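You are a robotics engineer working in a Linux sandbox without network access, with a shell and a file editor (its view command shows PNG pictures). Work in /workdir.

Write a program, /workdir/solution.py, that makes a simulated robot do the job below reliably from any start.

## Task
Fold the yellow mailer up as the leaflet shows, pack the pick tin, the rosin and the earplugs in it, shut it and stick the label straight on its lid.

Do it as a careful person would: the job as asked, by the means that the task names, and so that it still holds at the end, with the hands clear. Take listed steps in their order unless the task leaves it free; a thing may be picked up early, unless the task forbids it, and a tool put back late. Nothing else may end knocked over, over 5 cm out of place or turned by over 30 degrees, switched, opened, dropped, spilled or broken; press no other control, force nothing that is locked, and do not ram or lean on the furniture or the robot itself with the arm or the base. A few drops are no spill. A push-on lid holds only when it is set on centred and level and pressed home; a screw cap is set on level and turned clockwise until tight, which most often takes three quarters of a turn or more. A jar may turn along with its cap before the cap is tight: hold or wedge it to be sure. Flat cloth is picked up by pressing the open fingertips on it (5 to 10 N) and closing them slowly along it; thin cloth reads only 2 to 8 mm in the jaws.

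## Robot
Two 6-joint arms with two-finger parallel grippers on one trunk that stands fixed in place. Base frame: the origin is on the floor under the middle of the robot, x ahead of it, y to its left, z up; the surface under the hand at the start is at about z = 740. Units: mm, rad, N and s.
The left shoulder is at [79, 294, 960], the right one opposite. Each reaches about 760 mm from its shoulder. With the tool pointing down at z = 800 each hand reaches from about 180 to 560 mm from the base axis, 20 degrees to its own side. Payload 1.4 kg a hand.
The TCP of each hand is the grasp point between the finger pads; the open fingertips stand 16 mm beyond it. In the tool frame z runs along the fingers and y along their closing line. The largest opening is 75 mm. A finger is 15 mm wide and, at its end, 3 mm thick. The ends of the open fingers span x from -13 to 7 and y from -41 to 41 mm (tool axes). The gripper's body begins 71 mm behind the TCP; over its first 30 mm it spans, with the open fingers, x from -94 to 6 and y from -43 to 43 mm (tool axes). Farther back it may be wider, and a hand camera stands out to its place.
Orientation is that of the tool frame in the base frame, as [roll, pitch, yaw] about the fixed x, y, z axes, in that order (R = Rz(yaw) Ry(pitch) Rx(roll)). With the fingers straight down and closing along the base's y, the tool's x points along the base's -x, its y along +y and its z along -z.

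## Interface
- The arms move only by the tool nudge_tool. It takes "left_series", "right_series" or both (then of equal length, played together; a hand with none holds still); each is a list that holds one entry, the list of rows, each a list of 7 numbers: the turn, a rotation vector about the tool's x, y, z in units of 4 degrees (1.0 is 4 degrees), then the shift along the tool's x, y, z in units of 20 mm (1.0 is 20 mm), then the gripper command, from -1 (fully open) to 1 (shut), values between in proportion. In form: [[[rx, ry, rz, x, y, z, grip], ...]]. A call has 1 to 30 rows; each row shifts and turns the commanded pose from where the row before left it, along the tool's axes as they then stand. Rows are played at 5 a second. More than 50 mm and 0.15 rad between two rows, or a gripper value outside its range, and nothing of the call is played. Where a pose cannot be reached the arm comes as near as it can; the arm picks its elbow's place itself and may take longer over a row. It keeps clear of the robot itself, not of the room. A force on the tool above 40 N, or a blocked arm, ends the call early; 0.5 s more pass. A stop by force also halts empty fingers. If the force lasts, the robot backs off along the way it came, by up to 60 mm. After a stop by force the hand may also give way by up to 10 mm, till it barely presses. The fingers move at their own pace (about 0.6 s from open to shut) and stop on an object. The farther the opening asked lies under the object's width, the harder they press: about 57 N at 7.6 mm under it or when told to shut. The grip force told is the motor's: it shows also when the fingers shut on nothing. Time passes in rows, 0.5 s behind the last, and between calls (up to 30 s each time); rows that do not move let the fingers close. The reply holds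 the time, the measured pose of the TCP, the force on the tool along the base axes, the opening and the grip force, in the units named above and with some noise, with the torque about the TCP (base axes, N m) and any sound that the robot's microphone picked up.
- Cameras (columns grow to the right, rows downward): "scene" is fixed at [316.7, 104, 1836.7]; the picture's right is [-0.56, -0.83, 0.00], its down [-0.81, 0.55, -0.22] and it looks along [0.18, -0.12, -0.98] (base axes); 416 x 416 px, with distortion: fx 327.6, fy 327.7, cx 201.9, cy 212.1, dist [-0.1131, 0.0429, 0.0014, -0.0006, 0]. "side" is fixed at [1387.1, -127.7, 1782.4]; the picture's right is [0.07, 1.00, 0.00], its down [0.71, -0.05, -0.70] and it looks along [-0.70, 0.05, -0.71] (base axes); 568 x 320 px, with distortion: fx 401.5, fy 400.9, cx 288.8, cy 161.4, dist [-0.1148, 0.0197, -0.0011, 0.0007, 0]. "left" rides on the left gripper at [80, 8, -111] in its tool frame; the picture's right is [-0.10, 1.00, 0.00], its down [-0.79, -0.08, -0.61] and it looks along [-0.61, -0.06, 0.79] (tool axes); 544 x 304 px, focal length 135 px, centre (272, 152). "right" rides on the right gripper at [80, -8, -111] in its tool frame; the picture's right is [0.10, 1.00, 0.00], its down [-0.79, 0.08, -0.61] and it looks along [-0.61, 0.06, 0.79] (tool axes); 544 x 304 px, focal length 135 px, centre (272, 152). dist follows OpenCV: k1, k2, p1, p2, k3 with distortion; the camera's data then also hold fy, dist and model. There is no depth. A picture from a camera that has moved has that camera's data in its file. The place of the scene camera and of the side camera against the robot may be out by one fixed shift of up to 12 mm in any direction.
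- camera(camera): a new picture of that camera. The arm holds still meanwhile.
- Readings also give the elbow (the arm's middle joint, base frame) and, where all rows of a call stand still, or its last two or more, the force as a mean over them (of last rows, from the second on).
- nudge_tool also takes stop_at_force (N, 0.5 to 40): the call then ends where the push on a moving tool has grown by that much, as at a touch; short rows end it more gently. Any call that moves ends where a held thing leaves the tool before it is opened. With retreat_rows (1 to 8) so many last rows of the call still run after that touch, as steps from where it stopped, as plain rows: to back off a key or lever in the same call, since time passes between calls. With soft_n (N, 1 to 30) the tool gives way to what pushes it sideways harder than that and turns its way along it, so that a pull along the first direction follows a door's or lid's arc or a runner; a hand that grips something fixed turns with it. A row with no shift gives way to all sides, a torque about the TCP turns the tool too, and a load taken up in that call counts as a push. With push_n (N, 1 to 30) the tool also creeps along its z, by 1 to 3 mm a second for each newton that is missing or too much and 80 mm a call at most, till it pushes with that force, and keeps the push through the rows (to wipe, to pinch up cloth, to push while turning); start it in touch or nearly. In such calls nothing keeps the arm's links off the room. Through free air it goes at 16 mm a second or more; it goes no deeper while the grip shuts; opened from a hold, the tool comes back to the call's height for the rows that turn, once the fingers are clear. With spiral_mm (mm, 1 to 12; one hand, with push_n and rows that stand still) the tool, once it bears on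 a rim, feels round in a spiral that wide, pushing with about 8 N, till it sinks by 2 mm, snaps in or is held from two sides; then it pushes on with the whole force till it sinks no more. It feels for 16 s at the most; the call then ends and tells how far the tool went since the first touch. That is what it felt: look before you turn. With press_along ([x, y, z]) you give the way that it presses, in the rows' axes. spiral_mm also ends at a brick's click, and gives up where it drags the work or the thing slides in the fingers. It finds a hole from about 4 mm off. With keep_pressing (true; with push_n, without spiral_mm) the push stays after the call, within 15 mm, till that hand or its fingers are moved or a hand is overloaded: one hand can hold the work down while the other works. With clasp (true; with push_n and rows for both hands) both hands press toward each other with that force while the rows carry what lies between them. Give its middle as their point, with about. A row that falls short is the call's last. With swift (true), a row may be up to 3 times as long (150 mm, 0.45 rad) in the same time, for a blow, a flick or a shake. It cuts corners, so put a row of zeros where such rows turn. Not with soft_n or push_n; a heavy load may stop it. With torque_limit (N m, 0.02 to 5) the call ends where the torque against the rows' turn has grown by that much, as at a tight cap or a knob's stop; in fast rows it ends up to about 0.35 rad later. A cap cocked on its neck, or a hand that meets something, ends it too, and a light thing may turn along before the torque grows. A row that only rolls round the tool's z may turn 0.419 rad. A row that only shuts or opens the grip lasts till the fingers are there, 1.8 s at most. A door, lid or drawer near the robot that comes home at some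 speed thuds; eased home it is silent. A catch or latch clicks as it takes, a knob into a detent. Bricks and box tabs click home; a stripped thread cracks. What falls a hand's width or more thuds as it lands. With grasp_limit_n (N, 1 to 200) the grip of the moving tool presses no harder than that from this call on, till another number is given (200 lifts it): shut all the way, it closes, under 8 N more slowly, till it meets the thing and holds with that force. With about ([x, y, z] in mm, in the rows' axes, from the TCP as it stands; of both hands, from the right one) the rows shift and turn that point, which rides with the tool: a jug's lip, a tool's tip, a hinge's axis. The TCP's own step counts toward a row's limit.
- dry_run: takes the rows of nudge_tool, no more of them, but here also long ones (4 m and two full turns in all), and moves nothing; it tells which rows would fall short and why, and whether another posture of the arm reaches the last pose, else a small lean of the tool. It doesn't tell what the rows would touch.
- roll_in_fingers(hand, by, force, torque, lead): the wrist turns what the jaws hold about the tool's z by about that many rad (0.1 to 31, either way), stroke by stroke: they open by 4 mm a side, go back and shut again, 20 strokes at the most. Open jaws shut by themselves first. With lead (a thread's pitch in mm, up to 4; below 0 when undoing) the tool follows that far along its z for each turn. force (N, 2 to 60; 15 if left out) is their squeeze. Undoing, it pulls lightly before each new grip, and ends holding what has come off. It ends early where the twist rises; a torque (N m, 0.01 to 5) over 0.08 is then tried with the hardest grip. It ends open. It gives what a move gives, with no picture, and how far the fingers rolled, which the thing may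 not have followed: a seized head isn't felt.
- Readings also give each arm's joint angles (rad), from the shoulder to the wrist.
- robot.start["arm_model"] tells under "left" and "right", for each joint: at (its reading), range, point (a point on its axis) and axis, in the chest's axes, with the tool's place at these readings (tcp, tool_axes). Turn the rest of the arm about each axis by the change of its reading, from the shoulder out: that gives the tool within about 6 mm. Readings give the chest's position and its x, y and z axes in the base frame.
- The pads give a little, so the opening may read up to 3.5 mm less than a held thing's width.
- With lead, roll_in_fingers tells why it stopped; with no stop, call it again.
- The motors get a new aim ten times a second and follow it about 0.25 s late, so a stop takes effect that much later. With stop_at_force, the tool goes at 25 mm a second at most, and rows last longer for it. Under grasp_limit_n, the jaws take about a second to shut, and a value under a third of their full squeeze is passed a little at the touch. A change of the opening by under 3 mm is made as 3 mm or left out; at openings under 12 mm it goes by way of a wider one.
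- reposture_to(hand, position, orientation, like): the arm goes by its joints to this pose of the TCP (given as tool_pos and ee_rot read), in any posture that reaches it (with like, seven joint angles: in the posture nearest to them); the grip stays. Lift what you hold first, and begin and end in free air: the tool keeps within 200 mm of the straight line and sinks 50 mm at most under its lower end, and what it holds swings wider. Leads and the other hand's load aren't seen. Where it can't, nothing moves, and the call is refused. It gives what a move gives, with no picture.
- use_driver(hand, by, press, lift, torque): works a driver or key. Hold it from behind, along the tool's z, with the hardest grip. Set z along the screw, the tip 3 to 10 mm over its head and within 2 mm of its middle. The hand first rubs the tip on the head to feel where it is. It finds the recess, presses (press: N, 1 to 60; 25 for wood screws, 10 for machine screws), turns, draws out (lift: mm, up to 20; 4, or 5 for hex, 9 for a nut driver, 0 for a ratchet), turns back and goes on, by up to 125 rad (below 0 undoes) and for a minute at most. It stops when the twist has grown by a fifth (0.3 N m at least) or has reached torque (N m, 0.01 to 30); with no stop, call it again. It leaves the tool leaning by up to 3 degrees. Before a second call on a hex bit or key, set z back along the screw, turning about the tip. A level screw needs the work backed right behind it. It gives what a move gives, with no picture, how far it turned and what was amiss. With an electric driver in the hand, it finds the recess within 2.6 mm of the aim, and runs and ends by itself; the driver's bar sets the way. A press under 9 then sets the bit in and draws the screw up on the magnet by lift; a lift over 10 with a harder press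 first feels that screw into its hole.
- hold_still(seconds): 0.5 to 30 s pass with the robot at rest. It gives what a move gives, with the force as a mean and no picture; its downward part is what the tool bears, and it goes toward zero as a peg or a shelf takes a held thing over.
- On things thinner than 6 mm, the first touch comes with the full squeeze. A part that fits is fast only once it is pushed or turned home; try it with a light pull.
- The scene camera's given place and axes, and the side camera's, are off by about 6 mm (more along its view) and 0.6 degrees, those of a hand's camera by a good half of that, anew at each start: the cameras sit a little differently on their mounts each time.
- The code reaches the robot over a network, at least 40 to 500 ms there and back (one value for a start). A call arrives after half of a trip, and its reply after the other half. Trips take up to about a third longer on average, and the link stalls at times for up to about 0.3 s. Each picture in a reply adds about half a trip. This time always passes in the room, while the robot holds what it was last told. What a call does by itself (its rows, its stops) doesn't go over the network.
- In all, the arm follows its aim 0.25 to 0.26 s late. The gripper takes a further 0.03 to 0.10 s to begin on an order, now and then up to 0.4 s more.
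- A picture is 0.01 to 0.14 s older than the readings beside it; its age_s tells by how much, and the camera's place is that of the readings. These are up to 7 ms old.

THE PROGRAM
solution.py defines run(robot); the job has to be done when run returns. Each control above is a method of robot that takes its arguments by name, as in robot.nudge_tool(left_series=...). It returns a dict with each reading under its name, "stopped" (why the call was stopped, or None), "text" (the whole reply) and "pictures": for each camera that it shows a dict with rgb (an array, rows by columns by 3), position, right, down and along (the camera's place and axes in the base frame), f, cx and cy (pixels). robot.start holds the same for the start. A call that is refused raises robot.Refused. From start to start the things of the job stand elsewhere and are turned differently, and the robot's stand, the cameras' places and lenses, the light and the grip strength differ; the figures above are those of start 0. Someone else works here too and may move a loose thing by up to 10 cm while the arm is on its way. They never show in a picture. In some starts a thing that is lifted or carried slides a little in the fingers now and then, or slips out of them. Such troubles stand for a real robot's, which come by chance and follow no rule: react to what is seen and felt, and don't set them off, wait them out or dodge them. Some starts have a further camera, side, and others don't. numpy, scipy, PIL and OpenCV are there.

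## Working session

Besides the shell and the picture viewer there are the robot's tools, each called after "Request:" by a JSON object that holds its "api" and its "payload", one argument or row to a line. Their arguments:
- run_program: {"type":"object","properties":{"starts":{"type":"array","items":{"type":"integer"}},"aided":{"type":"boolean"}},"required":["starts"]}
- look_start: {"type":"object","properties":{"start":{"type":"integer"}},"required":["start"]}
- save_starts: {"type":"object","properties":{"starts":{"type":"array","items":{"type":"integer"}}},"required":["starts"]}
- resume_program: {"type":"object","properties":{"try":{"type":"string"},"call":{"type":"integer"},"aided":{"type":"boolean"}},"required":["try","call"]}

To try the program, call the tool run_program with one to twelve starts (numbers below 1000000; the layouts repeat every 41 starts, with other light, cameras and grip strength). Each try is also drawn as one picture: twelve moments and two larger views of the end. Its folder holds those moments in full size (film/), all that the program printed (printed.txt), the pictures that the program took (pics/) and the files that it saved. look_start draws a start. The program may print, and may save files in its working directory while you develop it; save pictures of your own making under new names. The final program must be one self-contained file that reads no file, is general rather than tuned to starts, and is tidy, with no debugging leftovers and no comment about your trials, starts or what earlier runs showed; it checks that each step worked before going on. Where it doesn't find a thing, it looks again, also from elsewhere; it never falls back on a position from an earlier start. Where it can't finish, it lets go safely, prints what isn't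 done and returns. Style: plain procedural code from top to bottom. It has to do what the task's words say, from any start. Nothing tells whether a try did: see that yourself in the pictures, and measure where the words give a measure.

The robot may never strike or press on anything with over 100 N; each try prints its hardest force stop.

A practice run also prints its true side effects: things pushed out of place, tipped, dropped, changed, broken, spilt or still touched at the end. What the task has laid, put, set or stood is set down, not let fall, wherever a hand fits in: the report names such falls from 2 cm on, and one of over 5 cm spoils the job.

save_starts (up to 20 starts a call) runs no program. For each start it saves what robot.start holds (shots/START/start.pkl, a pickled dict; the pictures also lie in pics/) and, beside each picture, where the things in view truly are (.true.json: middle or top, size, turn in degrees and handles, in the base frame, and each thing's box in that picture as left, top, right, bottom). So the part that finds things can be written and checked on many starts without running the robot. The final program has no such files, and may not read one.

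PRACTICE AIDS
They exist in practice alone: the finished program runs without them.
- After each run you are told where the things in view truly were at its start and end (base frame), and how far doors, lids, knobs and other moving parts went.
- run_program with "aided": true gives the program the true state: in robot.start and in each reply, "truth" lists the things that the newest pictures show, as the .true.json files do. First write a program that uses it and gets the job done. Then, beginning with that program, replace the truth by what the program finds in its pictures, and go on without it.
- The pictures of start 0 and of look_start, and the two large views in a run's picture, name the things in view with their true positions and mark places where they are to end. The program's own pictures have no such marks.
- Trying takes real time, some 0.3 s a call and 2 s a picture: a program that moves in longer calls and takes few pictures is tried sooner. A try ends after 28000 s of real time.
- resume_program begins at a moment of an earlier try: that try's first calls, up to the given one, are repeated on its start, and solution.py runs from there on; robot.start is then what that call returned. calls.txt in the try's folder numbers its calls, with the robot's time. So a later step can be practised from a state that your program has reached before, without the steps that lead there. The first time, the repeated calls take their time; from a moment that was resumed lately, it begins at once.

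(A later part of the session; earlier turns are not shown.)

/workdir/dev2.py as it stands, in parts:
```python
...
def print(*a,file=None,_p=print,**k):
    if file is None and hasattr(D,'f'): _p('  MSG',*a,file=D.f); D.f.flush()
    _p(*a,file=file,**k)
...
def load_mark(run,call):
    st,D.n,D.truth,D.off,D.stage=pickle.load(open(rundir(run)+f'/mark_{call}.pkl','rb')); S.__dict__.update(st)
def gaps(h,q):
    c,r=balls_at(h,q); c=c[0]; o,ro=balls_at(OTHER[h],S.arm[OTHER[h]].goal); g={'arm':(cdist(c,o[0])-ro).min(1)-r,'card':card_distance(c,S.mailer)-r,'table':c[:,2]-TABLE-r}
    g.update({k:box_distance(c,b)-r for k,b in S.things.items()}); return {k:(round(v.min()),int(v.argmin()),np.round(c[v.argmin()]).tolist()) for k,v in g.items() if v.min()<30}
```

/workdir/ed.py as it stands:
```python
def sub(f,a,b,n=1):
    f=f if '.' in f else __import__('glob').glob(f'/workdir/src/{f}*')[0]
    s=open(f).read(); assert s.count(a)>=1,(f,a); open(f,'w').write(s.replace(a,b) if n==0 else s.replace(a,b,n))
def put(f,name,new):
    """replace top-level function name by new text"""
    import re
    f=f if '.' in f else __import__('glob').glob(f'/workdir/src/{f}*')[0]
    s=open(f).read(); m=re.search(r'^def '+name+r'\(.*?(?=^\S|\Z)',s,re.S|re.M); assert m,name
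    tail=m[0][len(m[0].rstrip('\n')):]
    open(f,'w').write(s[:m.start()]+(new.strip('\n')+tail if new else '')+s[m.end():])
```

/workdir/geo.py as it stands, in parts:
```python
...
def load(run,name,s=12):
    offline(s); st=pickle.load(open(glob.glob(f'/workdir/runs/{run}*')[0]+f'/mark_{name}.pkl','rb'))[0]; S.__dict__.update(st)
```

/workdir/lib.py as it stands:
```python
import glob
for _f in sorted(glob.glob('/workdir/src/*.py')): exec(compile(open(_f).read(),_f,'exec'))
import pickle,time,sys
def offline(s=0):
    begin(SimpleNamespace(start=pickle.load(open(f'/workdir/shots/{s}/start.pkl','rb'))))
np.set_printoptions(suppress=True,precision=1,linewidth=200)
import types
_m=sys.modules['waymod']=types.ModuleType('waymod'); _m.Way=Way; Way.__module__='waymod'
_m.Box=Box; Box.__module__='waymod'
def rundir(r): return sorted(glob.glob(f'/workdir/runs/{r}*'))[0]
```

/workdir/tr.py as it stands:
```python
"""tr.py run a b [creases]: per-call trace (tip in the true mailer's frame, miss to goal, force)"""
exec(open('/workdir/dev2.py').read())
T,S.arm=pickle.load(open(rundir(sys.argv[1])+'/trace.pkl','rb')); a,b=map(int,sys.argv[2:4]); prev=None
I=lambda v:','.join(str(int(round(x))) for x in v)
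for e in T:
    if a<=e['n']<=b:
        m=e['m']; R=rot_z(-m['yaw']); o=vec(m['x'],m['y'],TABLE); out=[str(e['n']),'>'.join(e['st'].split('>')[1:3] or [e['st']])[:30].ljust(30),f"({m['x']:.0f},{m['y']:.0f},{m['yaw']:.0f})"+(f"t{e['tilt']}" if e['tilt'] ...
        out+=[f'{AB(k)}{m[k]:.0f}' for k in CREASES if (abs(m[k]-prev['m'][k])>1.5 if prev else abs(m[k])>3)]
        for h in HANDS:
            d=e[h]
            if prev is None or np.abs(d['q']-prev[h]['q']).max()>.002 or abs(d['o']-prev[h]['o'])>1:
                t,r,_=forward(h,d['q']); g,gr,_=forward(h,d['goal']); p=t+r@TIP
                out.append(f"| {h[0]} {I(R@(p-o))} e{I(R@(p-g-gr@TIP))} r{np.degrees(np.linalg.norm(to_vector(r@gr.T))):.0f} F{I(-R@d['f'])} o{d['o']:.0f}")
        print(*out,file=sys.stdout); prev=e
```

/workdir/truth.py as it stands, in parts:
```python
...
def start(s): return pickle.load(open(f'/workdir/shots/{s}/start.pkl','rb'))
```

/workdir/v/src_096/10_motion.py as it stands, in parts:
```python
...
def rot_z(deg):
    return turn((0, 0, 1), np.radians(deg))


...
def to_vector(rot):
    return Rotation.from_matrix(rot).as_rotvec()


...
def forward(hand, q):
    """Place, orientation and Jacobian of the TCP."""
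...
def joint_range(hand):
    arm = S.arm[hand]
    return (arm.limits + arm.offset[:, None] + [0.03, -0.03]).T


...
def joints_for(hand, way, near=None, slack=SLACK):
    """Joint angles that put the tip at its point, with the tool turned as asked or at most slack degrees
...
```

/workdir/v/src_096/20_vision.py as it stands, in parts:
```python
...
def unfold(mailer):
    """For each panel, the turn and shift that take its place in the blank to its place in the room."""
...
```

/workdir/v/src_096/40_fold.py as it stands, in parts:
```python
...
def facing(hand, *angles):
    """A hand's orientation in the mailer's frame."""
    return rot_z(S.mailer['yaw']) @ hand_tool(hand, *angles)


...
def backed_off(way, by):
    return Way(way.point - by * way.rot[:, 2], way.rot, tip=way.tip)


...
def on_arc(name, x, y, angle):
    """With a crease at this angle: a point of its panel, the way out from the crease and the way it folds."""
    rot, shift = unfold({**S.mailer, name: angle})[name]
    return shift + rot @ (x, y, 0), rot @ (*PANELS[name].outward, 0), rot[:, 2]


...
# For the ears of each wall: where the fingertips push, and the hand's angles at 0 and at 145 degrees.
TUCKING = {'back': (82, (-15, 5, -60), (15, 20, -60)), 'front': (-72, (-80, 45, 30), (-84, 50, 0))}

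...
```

```bash
cd /workdir; cat > earstat.py <<'E'
exec(open('/workdir/dev2.py').read())
I=lambda v:','.join(str(int(round(x))) for x in v)
for d in sorted(sum([glob.glob(f'/workdir/runs/{a}_*') for a in sys.argv[1:]],[])):
    T,S.arm=pickle.load(open(d+'/trace.pkl','rb')); out=[]
    for i,e in enumerate(T):
        if 'fold_ear' in e['st'] and 'bend_over' in e['st'].split('>')[-1] and e['m'] and 'settle' not in e['st']:
            pass
    E=[e for e in T if 'fold_ear' in e['st'] and 'bend_over' in e['st'] and e['m']]
    if not E: continue
    lines=sorted({int(e['st'].split('bend_over:')[1].split('>')[0]) for e in E}); ln=lines[0]+3
    for e in E:
        if int(e['st'].split('bend_over:')[1].split('>')[0])!=ln: continue
        m=e['m']; R=rot_z(-m['yaw']); o=vec(m['x'],m['y'],TABLE)
        for h in HANDS:
            x=e[h]; t,r,_=forward(h,x['q']); g,gr,_=forward(h,x['goal']); p=R@(t+r@TIP-o)
            if abs(p[1])>100 and p[0]>20: out.append(f"{h[0]} {I(p)} e{I(R@(t+r@TIP-g-gr@TIP))} F{I(R@x['f'])} b{m['back']:.0f}")
    print(d.split('/')[-1],' | '.join(out))
E
python earstat.py 094 095 098; cat > solution.py <<'E'
def run(robot):
    print(robot.start['text'][:1200])
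    for c in ('right','left','scene','side'): robot.camera(camera=c)
E
```

```text
094_start39 l 78,142,16 e-1,1,-3 F3,1,-2 b74 | r 85,-136,9 e-3,0,-2 F3,-1,-1 b66
094_start41 l 80,143,21 e-2,1,1 F3,0,-1 b77 | r 87,-137,11 e-2,-1,-2 F3,-1,-1 b66
094_start42 l 80,142,19 e-2,2,-1 F2,1,-1 b77 | r 88,-136,11 e0,1,-2 F3,-1,-1 b67
094_start44 l 75,141,18 e-1,-1,-3 F2,1,-1 b77 | r 83,-139,11 e-3,-1,-3 F4,-1,-1 b67
094_start45 l 84,140,19 e0,0,-1 F3,1,0 b77 | r 88,-139,12 e-2,-1,-2 F3,-1,-1 b67
094_start47 l 78,140,18 e-1,-2,-2 F3,1,-1 b76 | r 93,-137,12 e2,-1,-1 F4,0,-1 b67
094_start49 l 77,141,17 e-2,-1,-2 F3,1,-1 b77 | r 87,-136,10 e-2,0,-3 F4,0,-1 b66
094_start50 l 81,140,17 e-1,0,-2 F3,1,-1 b76 | r 87,-137,10 e-3,0,-3 F2,-1,-1 b65
094_start54 l 84,140,18 e-1,0,-1 F3,2,-1 b75 | r 92,-137,11 e-1,2,-3 F4,-1,-1 b66
094_start56 l 77,141,18 e-3,0,-2 F3,1,0 b76 | r 88,-142,11 e-1,-3,-2 F2,-1,-1 b66
094_start57 l 79,141,17 e-2,1,-3 F3,0,0 b75 | r 89,-141,13 e-1,-1,-1 F3,-1,-1 b67
094_start66 l 84,139,18 e-2,1,0 F5,1,-2 b75 | r 90,-139,12 e-3,1,-3 F3,-1,-1 b68
095_start43 l 79,142,21 e-2,2,1 F1,0,0 b76 | r 88,-138,10 e-2,0,-3 F2,-1,0 b64
095_start46 l 77,145,17 e-3,0,-2 F3,1,-1 b74 | r 87,-135,10 e-3,-1,-1 F3,-1,-1 b65
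095_start48 l 81,145,19 e-2,3,-1 F4,0,0 b78 | r 86,-134,11 e-3,2,-2 F4,-1,-1 b66
095_start52 l 82,143,17 e-3,3,-2 F2,0,-1 b74 | r 89,-138,11 e-3,0,-2 F4,0,-1 b67
095_start53 l 80,140,18 e-3,1,-2 F3,1,-1 b76 | r 92,-142,12 e-1,-2,-3 F4,-1,0 b66
095_start55 l 80,143,16 e0,0,-3 F3,0,-1 b76 | r 88,-135,10 e-2,0,-2 F4,-1,-2 b65
095_start58 l 79,143,17 e-3,1,-2 F3,1,-2 b76 | r 86,-138,9 e-4,-1,-3 F5,-1,-2 b65
095_start68 l 78,140,17 e-2,-1,-3 F5,1,-2 b74 | r 91,-138,14 e0,1,0 F4,-1,-2 b66
095_start85 l 77,142,19 e-2,0,-1 F3,0,-1 b76 | r 86,-140,12 e-2,-2,-2 F3,-1,-2 b66
095_start97 l 76,141,19 e-3,-1,-1 F2,1,0 b77 | r 89,-140,11 e-1,-2,-2 F3,-1,-2 b65
098_start133 l 79,143,16 e-3,2,-4 F1,0,0 b76 | r 88,-137,13 e-3,-1,0 F6,-2,-2 b65
098_start141 l 79,139,18 e-2,0,-2 F3,1,0 b77 | r 95,-140,25 e6,0,11 F3,0,0 b67
```

Request:
{"api": "resume_program", "payload": {
  "try": "097_start141",
  "call": 280,
  "aided": true
}}

```text
start 141: the program ran to its end; ended at 575 s after 4 calls; force stops 4, the hardest at 40 N; side effects: merch mailer is still touched; picture: runs/099_start141/film.png
truly, at the start (base frame, mm): yellow mailer middle [419.0, -24.0, 741.0], turned -107.0 degrees; pick tin middle [315.0, 361.0, 748.0], turned -82.0 degrees; yellow mailer inside top [423.0, -25.0, 743.0], turned -107.0 degrees; rosin middle [547.0, 400.0, 748.0], turned 3.0 degrees; earplugs middle [433.0, 296.0, 748.0], turned -71.0 degrees; label middle [412.0, -400.0, 815.0], turned -101.0 degrees; label feeder middle [449.0, -407.0, 777.0], turned -101.0 degrees; yellow mailer left front ear middle [366.0, 125.0, 741.0], turned to -0.0 degrees (shut 90.0, open 0.0); yellow mailer left inner wall middle [484.0, 187.0, 741.0], turned to 0.0 degrees (shut 90.0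, open 0.0); yellow mailer left wall top middle [473.0, 149.0, 741.0], turned to 0.0 degrees (shut 90.0, open 0.0); yellow mailer left outer wall middle [461.0, 110.0, 741.0], turned to -0.0 degrees (shut 90.0, open 0.0); yellow mailer right inner wall middle [354.0, -235.0, 741.0], turned to 0.0 degrees (shut 90.0, open 0.0); yellow mailer front wall middle [328.0, 4.0, 741.0], turned to 0.0 degrees (shut 90.0, open 0.0); yellow mailer right wall top middle [366.0, -197.0, 741.0], turned to 0.0 degrees (shut 90.0, open 0.0); yellow mailer right outer wall middle [378.0, -158.0, 741.0], turned to -0.0 degrees (shut 90.0, open 0.0); yellow mailer left back ear middle [547.0, 69.0, 741.0], turned to 0.0 degrees (shut 90.0, open 0.0)
truly, at the end (base frame, mm): yellow mailer middle [395.0, 11.0, 741.0], turned -86.0 degrees; pick tin middle [315.0, 361.0, 748.0], turned -82.0 degrees; yellow mailer inside top [398.0, 11.0, 743.0], turned -86.0 degrees; rosin middle [547.0, 400.0, 748.0], turned 3.0 degrees; earplugs middle [422.0, 363.0, 748.0], turned -71.0 degrees; label middle [412.0, -400.0, 815.0], turned -101.0 degrees; yellow mailer right back ear middle [477.0, -110.0, 774.0], turned to -1.1 degrees (shut 90.0, open 0.0); yellow mailer left back ear middle [435.0, 115.0, 785.0], turned to 87.4 degrees (shut 90.0, open 0.0); yellow mailer back wall middle [468.0, 16.0, 776.0], turned to 67.5 degrees (shut 90.0, open 0.0); yellow mailer front wall middle [331.0, 6.0, 778.0], turned to 83.4 degrees (shut 90.0, open 0.0); yellow mailer left outer wall middle [384.0, 151.0, 742.0], turned to 0.0 degrees (shut 90.0, open 0.0); yellow mailer right wall top middle [409.0, -170.0, 742.0], turned to -0.0 degrees (shut 90.0, open 0.0); yellow mailer left front ear middle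 [321.0, 132.0, 777.0], turned to -1.2 degrees (shut 90.0, open 0.0); yellow mailer right outer wall middle [405.0, -129.0, 742.0], turned to 0.0 degrees (shut 90.0, open 0.0); yellow mailer right inner wall middle [412.0, -209.0, 741.0], turned to 0.0 degrees (shut 90.0, open 0.0); yellow mailer right lid wing middle [513.0, -100.0, 862.0], turned to 0.0 degrees (shut 90.0, open 0.0)
truly, parts that move: yellow mailer left front ear turns from 90 (shut) to 0 (open) degrees: -0 at the start, -1.2 to 0.9 on the way, -1.2 at the end; yellow mailer left inner wall turns from 90 (shut) to 0 (open) degrees: 0 at the start, 0 to 0 on the way, 0 at the end; yellow mailer left wall top turns from 90 (shut) to 0 (open) degrees: 0 at the start, 0 to 0 on the way, -0 at the end; yellow mailer left outer wall turns from 90 (shut) to 0 (open) degrees: -0 at the start, -0 to 1 on the way, 0 at the end; yellow mailer right inner wall turns from 90 (shut) to 0 (open) degrees: 0 at the start, -0.1 to 0 on the way, 0 at the end; yellow mailer front wall turns from 90 (shut) to 0 (open) degrees: 0 at the start, 0 to 141.2 on the way, 83.4 at the end; yellow mailer right wall top turns from 90 (shut) to 0 (open) degrees: 0 at the start, 0 to 0.2 on the way, -0 at the end; yellow mailer right outer wall turns from 90 (shut) to 0 (open) degrees: -0 at the start, -0 to 0.6 on the way, 0 at the end
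time: 573.2
left_tool_pos: [394.5, 60.1, 752.6]
left_ee_rot: [2.955, 0.473, 1.588]
left_contact_force: [-2.3, 1.9, 23.6]
left_mean force: [-2.12, 2.02, 24.12]
left_wrist_torque: [-0.02, -0.09, -0.02]
left_opening: 0.0
left_grip_force: 35.1
left_joint angles: [0.595, 0.607, 0.0, 2.066, 0.031, 1.309, -0.855]
left_elbow: [201.0, 203.9, 1177.1]
right_tool_pos: [522.3, -153.4, 749.5]
right_ee_rot: [2.072, 0.309, -2.876]
right_contact_force: [3.7, -0.2, 0.9]
right_mean force: [2.89, -0.69, 1.24]
right_wrist_torque: [0.0, -0.01, 0.0]
right_opening: 13.8
right_grip_force: 0.1
right_joint angles: [0.021, 1.524, 0.0, 0.529, 1.241, 0.482, -0.52]
right_elbow: [344.1, -294.0, 972.1]
right joints allow a turn about the tool's z of: [0.349, -1.571]
chest position: [-0.2, 0.0, 959.9]
chest axes: [[1.0, 0.0, 0.0004], [0.0, 1.0, 0.0], [-0.0004, 0.0, 1.0]]
stops so far: 4, the hardest at 40 N
```

```bash
cd /workdir; grep -n "right back ear" runs/098_start141/out.txt; n=$(grep "folding in the right back ear" runs/098_start141/out.txt | head -1 | awk '{print $2}'); python tr.py 098_start141 $((n+4)) $((n+13)) | cut -c1-200; cat > /tmp/g.py <<E
exec(open('/workdir/dev2.py').read())
load_mark('098_start141',$n); T,_=pickle.load(open('/workdir/runs/098_start141/trace.pkl','rb'))
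for e in T:
    if $n+4<=e['n']<=$n+12: print(e['n'],np.round(e['right']['q'],2),np.round(e['right']['goal'],2),gaps('right',e['right']['q']),file=sys.stdout)
print(np.round(joint_range('right'),2),np.round(S.arm['right'].offset,3),S.work,file=sys.stdout)
E
python /tmp/g.py; python - <<'E'
import glob,cv2,numpy as np
F=sorted(glob.glob('/workdir/runs/099_start141/pics/*.png'))[-4:]; print(F)
T=[cv2.resize((255*(cv2.imread(f)/255)**.7).astype('u1'),(800,800) if 'scene' in f else (800,448)) for f in F]
s=[t for t in T if t.shape[0]==800]; o=[t for t in T if t.shape[0]!=800]
side=[cv2.resize((255*(cv2.imread(f)/255)**.7).astype('u1')[60:260,130:430],(900,600),interpolation=cv2.INTER_CUBIC) for f in F if 'side' in f]
cv2.imwrite('/workdir/v/m.png',side[0])
E
```

```text
22:== 252 t483 r523 folding in the right back ear
256 fold_ear:331>bend_over:306     (399,-0,2) front84 back67 LBE88 LW-16 RFE5 | l 6,36,4 e-8,5,-2 r2 F2,-2,-25 o0 | r 131,-182,22 e36,-3,-14 r12 F7,-2,0 o0
257 fold_ear:331>bend_over:307     (399,-0,2) | l 6,36,4 e-8,5,-2 r2 F2,-2,-25 o0 | r 111,-169,1 e18,-1,-29 r7 F3,-1,2 o0
258 fold_ear:331>bend_over:308     (399,-0,2) | r 113,-170,2 e19,-2,-28 r7 F0,-1,1 o0
259 fold_ear:331>bend_over:308     (399,-0,2) | r 112,-169,1 e18,-1,-29 r7 F5,-2,1 o0
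260 fold_ear:331>bend_over:308     (399,-0,2) | r 110,-170,-1 e16,-2,-31 r7 F19,-4,-2 o0
261 fold_ear:331>bend_over:309     (399,-0,2) | r 95,-140,25 e6,0,11 r1 F-3,0,0 o0
262 fold_ear:331>bend_over:310     (399,-0,2) back62 RBE139 | l 6,36,4 e-8,5,-2 r2 F2,-2,-24 o0 | r 43,-71,33 e-1,-2,-1 r0 F1,2,-2 o0
263 fold_ear:331>bend_over:311     (399,-0,2) | r 42,-71,32 e-2,-2,-2 r1 F1,1,-1 o0
264 fold_ear:331>bend_over:312     (399,-0,2) RBE83 | l 6,35,4 e-8,4,-1 r2 F1,-3,-24 o0 | r 26,-168,62 e0,0,0 r0 F1,-1,1 o0
265 fold_ear:332>let_go:60         (399,-0,2) | l 9,32,8 e3,-3,3 r1 F-1,-2,-1 o0
256 [-0.   1.5  0.4  1.3  0.6 -0.5] [-0.   1.5  0.4  1.6  0.6 -0.5] {'card': (30, 17, [525.0, -160.0, 796.0]), 'table': (-13, 18, [551.0, -200.0, 733.0])}
257 [-0.   1.5  0.5  1.3  0.6 -0.4] [-0.   1.6  0.4  1.6  0.6 -0.4] {'card': (17, 17, [507.0, -149.0, 776.0]), 'table': (-35, 18, [528.0, -188.0, 711.0])}
258 [-0.   1.6  0.5  1.3  0.6 -0.4] [-0.   1.6  0.4  1.6  0.6 -0.4] {'card': (17, 17, [509.0, -150.0, 777.0]), 'table': (-35, 18, [529.0, -188.0, 711.0])}
259 [-0.   1.5  0.5  1.3  0.6 -0.5] [-0.   1.6  0.4  1.6  0.6 -0.4] {'card': (17, 17, [507.0, -149.0, 776.0]), 'table': (-36, 18, [528.0, -188.0, 710.0])}
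260 [-0.   1.5  0.5  1.3  0.6 -0.5] [-0.   1.6  0.4  1.6  0.6 -0.4] {'card': (16, 17, [506.0, -150.0, 774.0]), 'table': (-38, 18, [526.0, -188.0, 708.0])}
261 [ 0.   1.5  0.6  1.4  0.5 -0.4] [ 0.   1.5  0.5  1.4  0.5 -0.4] {'card': (-5, 17, [493.0, -121.0, 801.0]), 'table': (-13, 18, [507.0, -158.0, 733.0])}
262 [ 0.2  0.8  2.3 -0.9  1.   1. ] [ 0.2  0.8  2.3 -0.9  0.9  1. ] {'card': (-6, 18, [438.0, -92.0, 740.0]), 'table': (-6, 18, [438.0, -92.0, 740.0])}
263 [ 0.2  0.8  2.3 -0.9  1.   1. ] [ 0.2  0.8  2.3 -0.9  0.9  1. ] {'card': (-6, 20, [438.0, -105.0, 746.0]), 'table': (-6, 18, [437.0, -92.0, 740.0])}
264 [-0.1  0.8  1.9  0.3  0.5  0.1] [-0.1  0.8  1.9  0.3  0.5  0.1] {'card': (21, 18, [433.0, -191.0, 770.0]), 'table': (24, 18, [433.0, -191.0, 770.0])}
[[-2.6 -1.5  0.1 -1.5  0.1 -2. ]
 [ 2.9  2.   3.   1.6  3.1  2.1]] [-0.   0.   0.   0.  -0.   0.1] (np.float64(385.0), 0)
['/workdir/runs/099_start141/pics/326_right.png', '/workdir/runs/099_start141/pics/327_left.png', '/workdir/runs/099_start141/pics/328_scene.png', '/workdir/runs/099_start141/pics/329_side.png']
```

View /workdir/v/m.png

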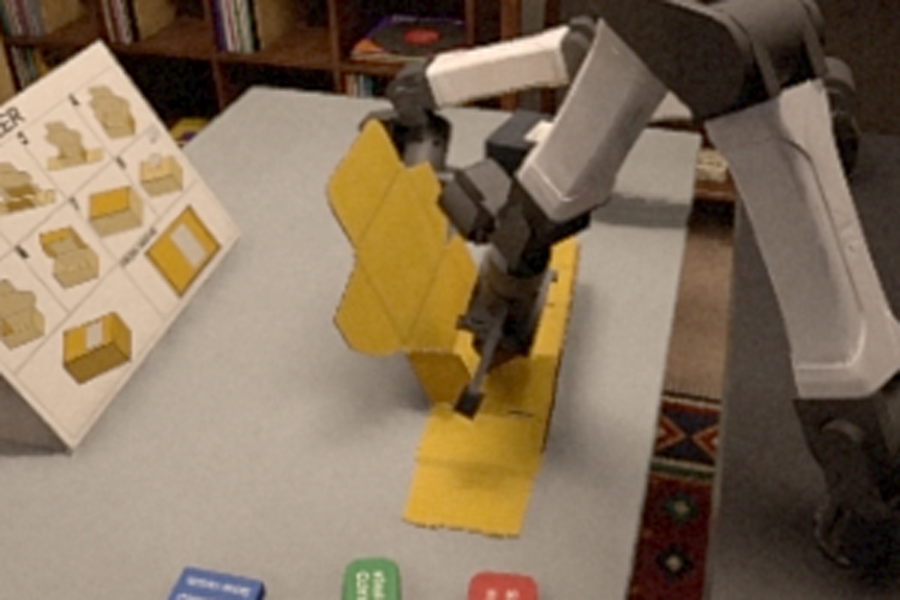

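```bash
cd /workdir; cat > /tmp/g.py <<'E'
exec(open('/workdir/dev2.py').read())
import collections
np.set_printoptions(precision=2,suppress=True)
bad=collections.defaultdict(list)
for d in sorted(glob.glob('/workdir/runs/09[0458]_*')):
    try: T,S.arm=pickle.load(open(d+'/trace.pkl','rb'))
    except Exception: continue
    for e in T:
        for h in HANDS:
            x=e[h]; dq=np.abs(x['q']-x['goal'])
            if (dq[3]>.12 or dq[2]>.07) and np.linalg.norm(x['f'])<12 and np.linalg.norm(x['want'])<3:
                t,r,_=forward(h,x['q']); g,gr,_=forward(h,x['goal'])
                bad[h[0]+' '+'>'.join(k.split(':')[0] for k in e['st'].split('>') if 'attempt' not in k and 'lambda' not in k)].append((d[-11:],e['n'],x['goal'].round(2),x['q'].round(2),np.round(t+r@TIP-g-gr@TIP)))
for k,v in bad.items():
    w=max(v,key=lambda a:np.linalg.norm(a[-1])); print(k,len(v),len({a[0] for a in v}),*w,file=sys.stdout)
E
python /tmp/g.py | cut -c1-220; cat > /tmp/g2.py <<'E'
exec(open('/workdir/dev2.py').read())
np.set_printoptions(precision=2,suppress=True)
out=[]
for d in sorted(glob.glob('/workdir/runs/09[458]_*')):
    T,S.arm=pickle.load(open(d+'/trace.pkl','rb'))
    E=[e for e in T if 'fold_ear' in e['st'] and 'bend_over' in e['st'] and e['m'] and e['m']['left back ear']>60 and e['m']['right back ear']<20 and e['right']['o']<5 and e['left']['f'][2]>8]
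    if E:
        e=max(E,key=lambda e:e['right']['goal'][3]); out.append((e['right']['goal'][3],d[-11:],e['right']['goal'][2:5],e['right']['q'][2:5],round(e['m']['x']),round(e['m']['y']),round(e['m']['yaw'])))
for o in sorted(out,key=lambda o:o[0])[-9:]: print(*o[1:],file=sys.stdout)
E
python /tmp/g2.py
```

```text
l straighten>travel 2 1 090_start20 345 [ 0.9  -0.16  2.95 -0.44  1.71 -0.69] [ 0.65 -0.34  2.77  0.27  1.59 -0.58] [-24.  71.   6.]
l pack>carry 51 30 095_start55 603 [0.83 0.64 1.5  0.67 1.94 0.8 ] [-0.15  0.42  2.15  0.3   1.17 -0.94] [ 15. 339. -64.]
r fold_ear>bend_over 5 3 98_start141 257 [-0.02  1.57  0.36  1.55  0.56 -0.44] [-0.02  1.54  0.48  1.32  0.56 -0.44] [ 18.  -1. -29.]
l pack>pick_up 2 2 094_start39 693 [-0.33  0.79  1.64  0.87  1.11 -1.93] [-0.33  0.67  1.72  0.82  1.08 -1.72] [-3. -2. 27.]
l fold_side>latch 1 1 090_start35 458 [ 0.66  0.49  2.27 -0.19  1.99  0.57] [ 0.71  0.54  2.18 -0.11  2.13  0.56] [10. -4.  4.]
r fold_ear>bend_over>travel 1 1 090_start37 305 [-0.04  1.5   0.47  1.53  0.56 -0.48] [-0.04  1.46  0.57  1.47  0.56 -0.47] [-2.  1. -1.]
l make_room>push_item>hold>press>together 1 1 094_start44 100 [0.13 1.44 0.25 1.24 1.6  0.13] [0.13 1.37 0.4  1.17 1.6  0.13] [-5.  0. -4.]
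r seek_label>seek>look_down>look>travel>go 1 1 094_start49 39 [0.8  1.16 0.22 1.37 1.73 0.78] [0.81 1.11 0.34 1.31 1.73 0.78] [-3.  3. -5.]
r observe>>travel>go 1 1 094_start49 274 [0.25 0.16 1.92 0.71 1.6  0.07] [0.25 0.15 2.   0.65 1.6  0.07] [ -7.  -1. -17.]
l survey>look 2 2 095_start55 19 [0.96 1.33 0.23 1.42 1.64 1.83] [0.96 1.27 0.34 1.35 1.64 1.83] [ 1. -1.  0.]
r fold_ear>bend_over>travel>go 2 2 98_start141 256 [-0.04  1.54  0.39  1.55  0.57 -0.46] [-0.04  1.51  0.43  1.32  0.57 -0.46] [ 36.  -2. -14.]
094_start49 [0.52 1.49 0.56] [0.53 1.49 0.57] 396 -1 1
095_start52 [0.55 1.5  0.56] [0.6  1.46 0.57] 390 -3 1
094_start54 [0.5  1.5  0.57] [0.49 1.51 0.57] 392 -2 2
094_start45 [0.47 1.51 0.56] [0.53 1.48 0.56] 390 11 3
095_start58 [0.46 1.52 0.56] [0.53 1.49 0.57] 395 -3 2
095_start48 [0.46 1.53 0.57] [0.45 1.47 0.57] 394 -6 2
094_start47 [0.47 1.54 0.57] [0.51 1.44 0.57] 390 -2 1
98_start133 [0.46 1.54 0.56] [0.52 1.42 0.57] 392 -4 1
98_start141 [0.39 1.55 0.57] [0.43 1.32 0.57] 399 0 2
```

```bash
cd /workdir; cat > /tmp/g3.py <<'E'
exec(open('/workdir/dev2.py').read())
np.set_printoptions(precision=2,suppress=True)
load_mark('098_start141',252); base=dict(S.mailer)
def behind(hand,angle,first,last=(15,20,-60)):
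    point,_,normal=on_arc(f'{hand} back ear',82,SIDE[hand]*143,angle)
    return Way(point-6*normal,facing(hand,*(vec(*first)+(vec(*last)-first)*np.clip(angle/145,0,1))))
for first in ((-15,5,-60),(-8,5,-60),(-8,12,-60),(-3,8,-58)):
  for x,y,yaw in ((399,0,2),(406,0,3),(390,0,1),(380,0,-2),(385,45,2)):
    S.mailer=dict(base,x=x,y=y,yaw=yaw,back=66); o=[]
    for w in (backed_off(behind('right',-23,first),45),behind('right',-23,first),behind('right',30,first)):
        q=joints_for('right',w); o.append('None' if q is None else f"{q[2:5]} e{np.degrees(np.linalg.norm(to_vector(forward('right',q)[1].T@w.rot))):.0f}")
    print(first,(x,y,yaw),*o,file=sys.stdout)
import collections
for d in sorted(glob.glob('/workdir/runs/09[45]_*')):
    T,S.arm=pickle.load(open(d+'/trace.pkl','rb')); E=[e for e in T if 'fold_ear' in e['st'] and 'bend_over' in e['st'] and e['m']]
    if E: print(d[-2:],list(dict.fromkeys((round(e['m']['x']/2)*2,round(e['m']['y']/2)*2,round(e['m']['yaw'])) for e in (E[0],E[-1]))),end='; ',file=sys.stdout)
E
python /tmp/g3.py | cut -c1-900
```

```text
(-15, 5, -60) (399, 0, 2) [0.39 1.55 0.56] e1 [0.62 1.31 0.54] e0 [1.44 0.67 0.52] e0
(-15, 5, -60) (406, 0, 3) [0.3  1.55 0.57] e4 [0.16 1.54 0.54] e1 [1.34 0.75 0.52] e0
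(-15, 5, -60) (390, 0, 1) [0.65 1.43 0.56] e0 [0.86 1.16 0.54] e0 [1.54 0.59 0.52] e0
(-15, 5, -60) (380, 0, -2) [1.04 1.18 0.55] e0 [1.17 0.94 0.53] e0 [1.73 0.42 0.52] e0
(-15, 5, -60) (385, 45, 2) [0.78 1.25 0.54] e0 [0.93 1.   0.52] e0 [1.59 0.4  0.53] e0
(-8, 5, -60) (399, 0, 2) [0.92 1.16 0.53] e0 [1.04 0.91 0.52] e0 [1.61 0.42 0.52] e0
(-8, 5, -60) (406, 0, 3) [0.73 1.27 0.54] e0 [0.89 1.01 0.52] e0 [1.52 0.5  0.52] e0
(-8, 5, -60) (390, 0, 1) [1.08 1.05 0.53] e0 [1.19 0.81 0.52] e0 [1.7  0.35 0.53] e0
(-8, 5, -60) (380, 0, -2) [1.34 0.86 0.53] e0 [1.42 0.62 0.52] e0 [1.87 0.18 0.53] e0
(-8, 5, -60) (385, 45, 2) [1.17 0.87 0.52] e0 [1.24 0.64 0.52] e0 [1.75 0.16 0.55] e0
(-8, 12, -60) (399, 0, 2) [1.31 0.74 0.51] e0 [1.37 0.51 0.52] e0 [1.79 0.14 0.54] e0
(-8, 12, -60) (406, 0, 3) [1.2  0.82 0.51] e0 [1.26 0.59 0.52] e0 [1.71 0.21 0.53] e0
(-8, 12, -60) (390, 0, 1) [1.42 0.66 0.51] e0 [1.48 0.43 0.52] e0 [1.87 0.07 0.54] e0
(-8, 12, -60) (380, 0, -2) [1.63 0.49 0.51] e0 [1.66 0.25 0.53] e0 [ 2.03 -0.09  0.56] e0
(-8, 12, -60) (385, 45, 2) [1.5  0.46 0.52] e0 [1.52 0.25 0.54] e0 [ 1.9  -0.11  0.58] e0
(-3, 8, -58) (399, 0, 2) [1.34 0.71 0.55] e0 [1.39 0.5  0.56] e0 [1.79 0.15 0.57] e0
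(-3, 8, -58) (406, 0, 3) [1.23 0.78 0.55] e0 [1.28 0.57 0.56] e0 [1.72 0.21 0.57] e0
(-3, 8, -58) (390, 0, 1) [1.45 0.63 0.55] e0 [1.49 0.42 0.56] e0 [1.88 0.08 0.58] e0
(-3, 8, -58) (380, 0, -2) [1.65 0.47 0.56] e0 [1.68 0.25 0.57] e0 [ 2.03 -0.08  0.59] e0
(-3, 8, -58) (385, 45, 2) [1.52 0.46 0.56] e0 [1.53 0.26 0.58] e0 [ 1.91 -0.08  0.62] e0
39 [(394, 8, 0)]; 41 [(396, -2, 2)]; 42 [(388, 24, 2)]; 44 [(398, 0, 1)]; 45 [(390, 10, 3)]; 47 [(390, -2, 1), (392, -2, 1)]; 49 [(396, -2, 1)]; 50 [(388, -2, 3), (398, -2, 0)]; 54 [(392, -2, 2)]; 56 [(382, 52, 1), (404, 54, -1)]; 57 [(392, 0, 0)]; 66 [(384, 0, 1)]; 43 [(388, 28, 0)]; 46 [(388, -2, 1)]; 48 [(394, -6, 2)]; 52 [(388, -2, 1)]; 53 [(386, 26, 2), (386, 26, 1)]; 55 [(398, -6, 1)]; 58 [(396, -4, 2)]; 68 [(384, 26, 3)]; 85 [(394, -4, 2)]; 97 [(382, 52, 2), (400, 52, -1)]; 
```

```bash
cd /workdir; python - <<'E'
from ed import *
sub('40',"'back': (82, (-15, 5, -60), (15, 20, -60))","'back': (82, (-9, 8, -60), (15, 20, -60))")
E
grep -a -c "missed the card" runs/09[0458]_*/out.txt runs/089_*/out.txt | grep -v ":0"; cat > /tmp/g4.py <<'E'
exec(open('/workdir/dev2.py').read())
I=lambda v:','.join(str(int(round(x))) for x in v)
print(PANELS['right front ear'].outline,file=sys.stdout)
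for d in sorted(glob.glob('/workdir/runs/09[458]_*')):
    T,S.arm=pickle.load(open(d+'/trace.pkl','rb')); E=[e for e in T if 'raise_wall' in e['st'] and 'pinch' in e['st'] and e['m'] and e['m']['back']>60]
    if not E: continue
    o=[]
    for e in (E[0],*E[-3:]):
        rot,shift=unfold(e['m'])['right front ear']; t,r,_=forward('right',e['right']['q']); o.append(f"{I((t+r@TIP-shift)@rot)} E{e['m']['right front ear']:.0f} f{e['m']['front']:.0f} o{e['right']['o']:.1f}")
    print(d[-3:],f"({E[0]['m']['x']:.0f},{E[0]['m']['y']:.0f},{E[0]['m']['yaw']:.0f})",E[0]['m']['right front ear'].__round__(),' | '.join(o[1:]),file=sys.stdout)
E
python /tmp/g4.py | cut -c1-200
```

```text
[(-62, -100), (-62, -151), (-66, -155), (-115, -155), (-128.5, -131), (-131, -100)]
t39 (401,5,17) 44 -134,-158,-7 E44 f0 o26.2 | -113,-128,-3 E44 f0 o26.2 | -112,-129,-1 E37 f0 o2.1
t41 (401,-2,16) 46 -133,-158,-4 E46 f0 o26.0 | -116,-126,-1 E46 f0 o26.0 | -116,-126,1 E42 f0 o2.1
t42 (394,27,18) 49 -131,-160,-5 E49 f0 o26.0 | -112,-126,-3 E49 f0 o26.0 | -111,-127,-1 E44 f-0 o2.2
t44 (400,-1,16) 44 -133,-160,-2 E44 f0 o26.0 | -119,-125,0 E44 f0 o26.0 | -117,-126,-1 E42 f1 o2.1
t45 (395,13,19) 45 -132,-160,-4 E45 f0 o26.3 | -112,-127,-2 E45 f0 o26.3 | -112,-127,0 E41 f-0 o2.2
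t47 (390,-1,15) 42 -131,-162,-8 E42 f0 o26.4 | -114,-128,-6 E42 f0 o26.4 | -114,-127,-1 E35 f2 o2.0
t49 (401,-0,16) 48 -132,-161,-3 E48 f0 o26.1 | -118,-127,-3 E48 f0 o26.1 | -117,-127,0 E44 f0 o2.0
t50 (389,-5,15) 44 -127,-161,-9 E44 f0 o26.5 | -111,-125,-5 E44 f0 o26.5 | -112,-126,-2 E35 f2 o2.1
t54 (397,1,17) 41 -126,-164,-6 E41 f0 o26.1 | -113,-129,-4 E41 f0 o26.1 | -112,-129,1 E34 f1 o2.1
t56 (382,50,18) 43 -131,-162,-5 E43 f0 o26.5 | -115,-129,-4 E43 f0 o26.5 | -117,-128,0 E38 f1 o2.0
t57 (389,-3,14) 42 -129,-163,-5 E42 f0 o26.4 | -115,-128,-4 E42 f0 o26.4 | -114,-129,0 E35 f4 o2.0
t66 (388,2,19) 43 -128,-162,-6 E43 f0 o26.0 | -113,-128,-4 E43 f0 o26.0 | -113,-127,-2 E39 f0 o2.2
t43 (396,28,18) 44 -128,-161,-5 E44 f0 o26.0 | -108,-129,-4 E44 f0 o26.0 | -107,-129,-1 E40 f-0 o2.1
t46 (393,-2,14) 43 -129,-160,-9 E43 f0 o26.4 | -112,-126,-4 E43 f0 o26.4 | -113,-126,-2 E31 f5 o2.2
t48 (399,-3,16) 43 -131,-158,-3 E43 f0 o26.6 | -116,-122,2 E43 f0 o26.6 | -115,-122,2 E37 f1 o2.1
t52 (388,-2,15) 44 -132,-160,-5 E44 f0 o26.4 | -113,-127,-3 E44 f0 o26.4 | -113,-127,1 E38 f4 o2.2
t53 (387,25,17) 45 -132,-160,-5 E45 f0 o25.9 | -115,-125,-4 E45 f0 o25.9 | -115,-124,0 E41 f0 o2.2
t55 (396,-9,14) 42 -133,-158,-5 E42 f0 o26.1 | -115,-124,-3 E42 f0 o25.8 | -114,-124,0 E33 f4 o2.3
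t58 (392,-1,15) 45 -131,-160,-7 E45 f0 o25.8 | -119,-124,-3 E45 f0 o25.8 | -118,-125,1 E35 f3 o2.0
t68 (382,24,16) 43 -131,-161,-5 E43 f0 o26.2 | -114,-128,-1 E43 f0 o26.2 | -113,-127,-2 E35 f6 o2.3
t85 (396,-2,16) 43 -132,-161,-3 E43 f0 o25.8 | -118,-126,-2 E43 f0 o25.8 | -119,-126,0 E40 f0 o2.0
t97 (384,50,18) 45 -128,-162,-3 E45 f0 o26.2 | -114,-127,-3 E45 f0 o26.2 | -113,-127,-1 E43 f-0 o2.2
133 (395,-4,15) 41 -125,-162,-8 E41 f0 o26.5 | -112,-131,-4 E41 f0 o26.3 | -114,-130,2 E32 f0 o2.1
141 (398,-0,15) 43 -129,-162,-7 E43 f0 o26.0 | -113,-128,-4 E43 f0 o26.0 | -114,-128,-1 E37 f0 o2.1
```

```bash
cd /workdir; ls runs/097_start128/pics | grep "right.png" | tr '\n' ' ' | sed 's/_right.png//g' | cut -c1-200; echo; grep -n "hold_still\|reposture" runs/097_start128/calls.txt | head -5; python - <<'E'
import glob,cv2,numpy as np
F=[f for f in sorted(glob.glob('/workdir/runs/097_start128/pics/*_right.png')) if 150<int(f.split('/')[-1][:3])<345]
T=[]
for f in F[:9]:
    im=cv2.imread(f)[:200,120:544]; im=(255*(im/255)**.7).astype('u1'); cv2.putText(im,f.split('/')[-1][:3],(5,195),0,.6,(0,255,255),2); T.append(im)
while len(T)%3: T.append(T[0]*0)
cv2.imwrite('/workdir/v/m.png',np.vstack([np.hstack(T[i:i+3]) for i in range(0,len(T),3)]))
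E
```

```text
000 010 035 038 041 043 046 049 053 055 129 147 172 190 217 236 254 280 295 310 328 345 361 378 394 411 429 441 468 490 541 565 587 616 638 661 681 704 725 751 756 764 785 787 789 796 813 833 

191:191 344.7 s hold_still
292:292 551.9 s hold_still
323:323 621.6 s hold_still
338:338 669.5 s hold_still
354:354 718.2 s hold_still
```

View /workdir/v/m.png

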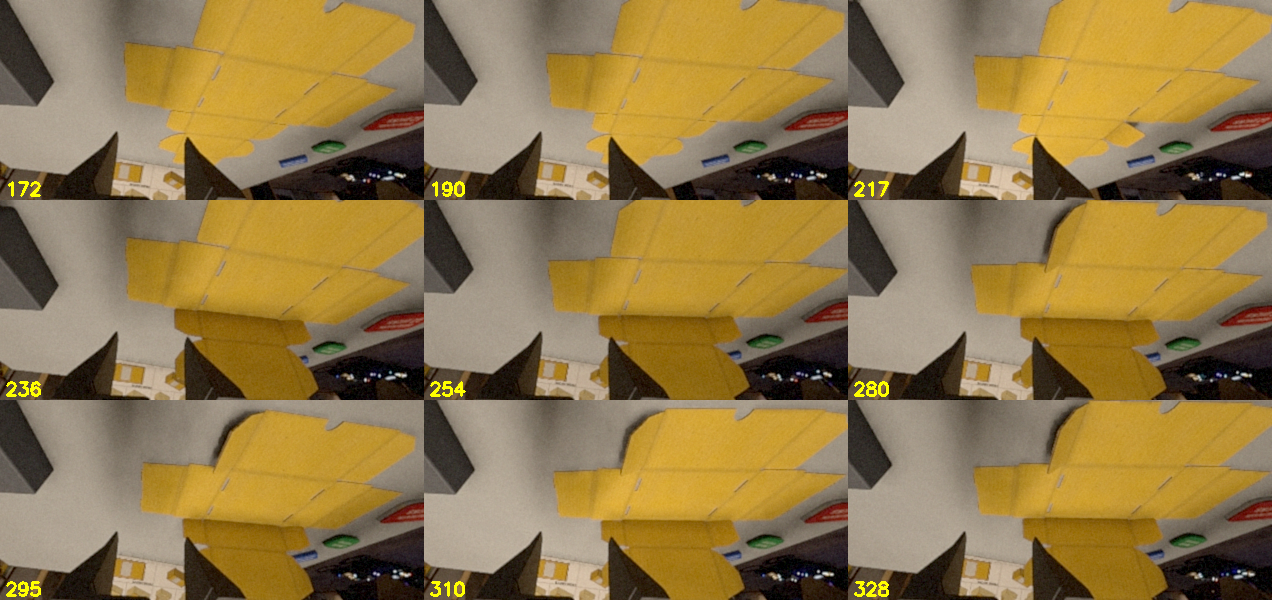

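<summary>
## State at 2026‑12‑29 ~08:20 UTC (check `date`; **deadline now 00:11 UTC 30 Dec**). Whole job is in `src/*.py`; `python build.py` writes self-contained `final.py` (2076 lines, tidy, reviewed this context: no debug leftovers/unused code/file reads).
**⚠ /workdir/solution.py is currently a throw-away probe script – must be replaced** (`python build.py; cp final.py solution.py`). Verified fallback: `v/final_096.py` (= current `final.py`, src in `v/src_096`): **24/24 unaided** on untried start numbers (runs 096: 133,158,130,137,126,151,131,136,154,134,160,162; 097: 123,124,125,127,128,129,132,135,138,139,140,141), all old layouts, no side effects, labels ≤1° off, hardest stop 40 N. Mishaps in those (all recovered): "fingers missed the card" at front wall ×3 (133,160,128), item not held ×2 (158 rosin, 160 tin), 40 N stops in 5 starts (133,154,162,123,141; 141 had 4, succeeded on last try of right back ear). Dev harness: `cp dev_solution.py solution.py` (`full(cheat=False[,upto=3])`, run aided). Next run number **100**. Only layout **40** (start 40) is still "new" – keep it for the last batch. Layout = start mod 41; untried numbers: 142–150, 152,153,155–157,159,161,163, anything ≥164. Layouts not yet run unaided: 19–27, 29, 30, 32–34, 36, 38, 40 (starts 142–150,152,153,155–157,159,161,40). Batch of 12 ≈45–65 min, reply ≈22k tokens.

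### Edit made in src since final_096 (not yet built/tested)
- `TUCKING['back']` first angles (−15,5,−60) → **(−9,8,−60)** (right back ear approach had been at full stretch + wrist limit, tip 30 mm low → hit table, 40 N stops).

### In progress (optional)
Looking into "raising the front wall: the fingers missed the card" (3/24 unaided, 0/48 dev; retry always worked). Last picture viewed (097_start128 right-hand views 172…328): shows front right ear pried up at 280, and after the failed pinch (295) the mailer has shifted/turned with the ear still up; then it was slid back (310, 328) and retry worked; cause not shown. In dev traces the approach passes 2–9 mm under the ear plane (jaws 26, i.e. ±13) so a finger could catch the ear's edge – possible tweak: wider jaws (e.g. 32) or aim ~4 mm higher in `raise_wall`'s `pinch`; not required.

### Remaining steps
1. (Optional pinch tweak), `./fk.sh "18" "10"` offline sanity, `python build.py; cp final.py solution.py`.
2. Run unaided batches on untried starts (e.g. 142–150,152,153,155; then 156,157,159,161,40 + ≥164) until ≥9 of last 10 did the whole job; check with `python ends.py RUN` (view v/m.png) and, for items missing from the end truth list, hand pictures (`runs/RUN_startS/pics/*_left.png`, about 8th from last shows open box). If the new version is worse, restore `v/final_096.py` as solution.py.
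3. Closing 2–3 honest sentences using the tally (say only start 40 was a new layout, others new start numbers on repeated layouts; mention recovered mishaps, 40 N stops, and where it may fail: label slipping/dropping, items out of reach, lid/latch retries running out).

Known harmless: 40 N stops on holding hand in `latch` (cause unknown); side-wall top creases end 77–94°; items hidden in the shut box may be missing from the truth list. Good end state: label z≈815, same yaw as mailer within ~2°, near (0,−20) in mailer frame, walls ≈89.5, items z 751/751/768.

```bash
cd /workdir; ls; diff -r src v/src_096
```

```text
__pycache__
a.txt
b.txt
build.py
cal1.pkl
cal1.py
cal2.py
cal3.py
cam.py
chk.py
dev.py
dev2.py
dev_solution.py
devlib.py
e.py
earstat.py
ed.py
ends.py
fake.py
fake2.py
final.py
fit0.py
fk.sh
geo.py
hv.py
inbox.py
kin.py
lag.py
lib.py
lidst.py
maps.py
mont.py
o.sh
o2.py
ov.py
pics
reach.py
res.py
rims.py
runs
shots
show.py
sim.py
solution.py
src
st.py
start0
svtest.py
sy.py
t.py
t1.py
t2.py
tk.py
tkv.py
top.py
tr.py
truth.py
v
zoom.py
diff -r src/40_fold.py v/src_096/40_fold.py
300c300
< TUCKING = {'back': (82, (-9, 8, -60), (15, 20, -60)), 'front': (-72, (-80, 45, 30), (-84, 50, 0))}
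---
> TUCKING = {'back': (82, (-15, 5, -60), (15, 20, -60)), 'front': (-72, (-80, 45, 30), (-84, 50, 0))}
```

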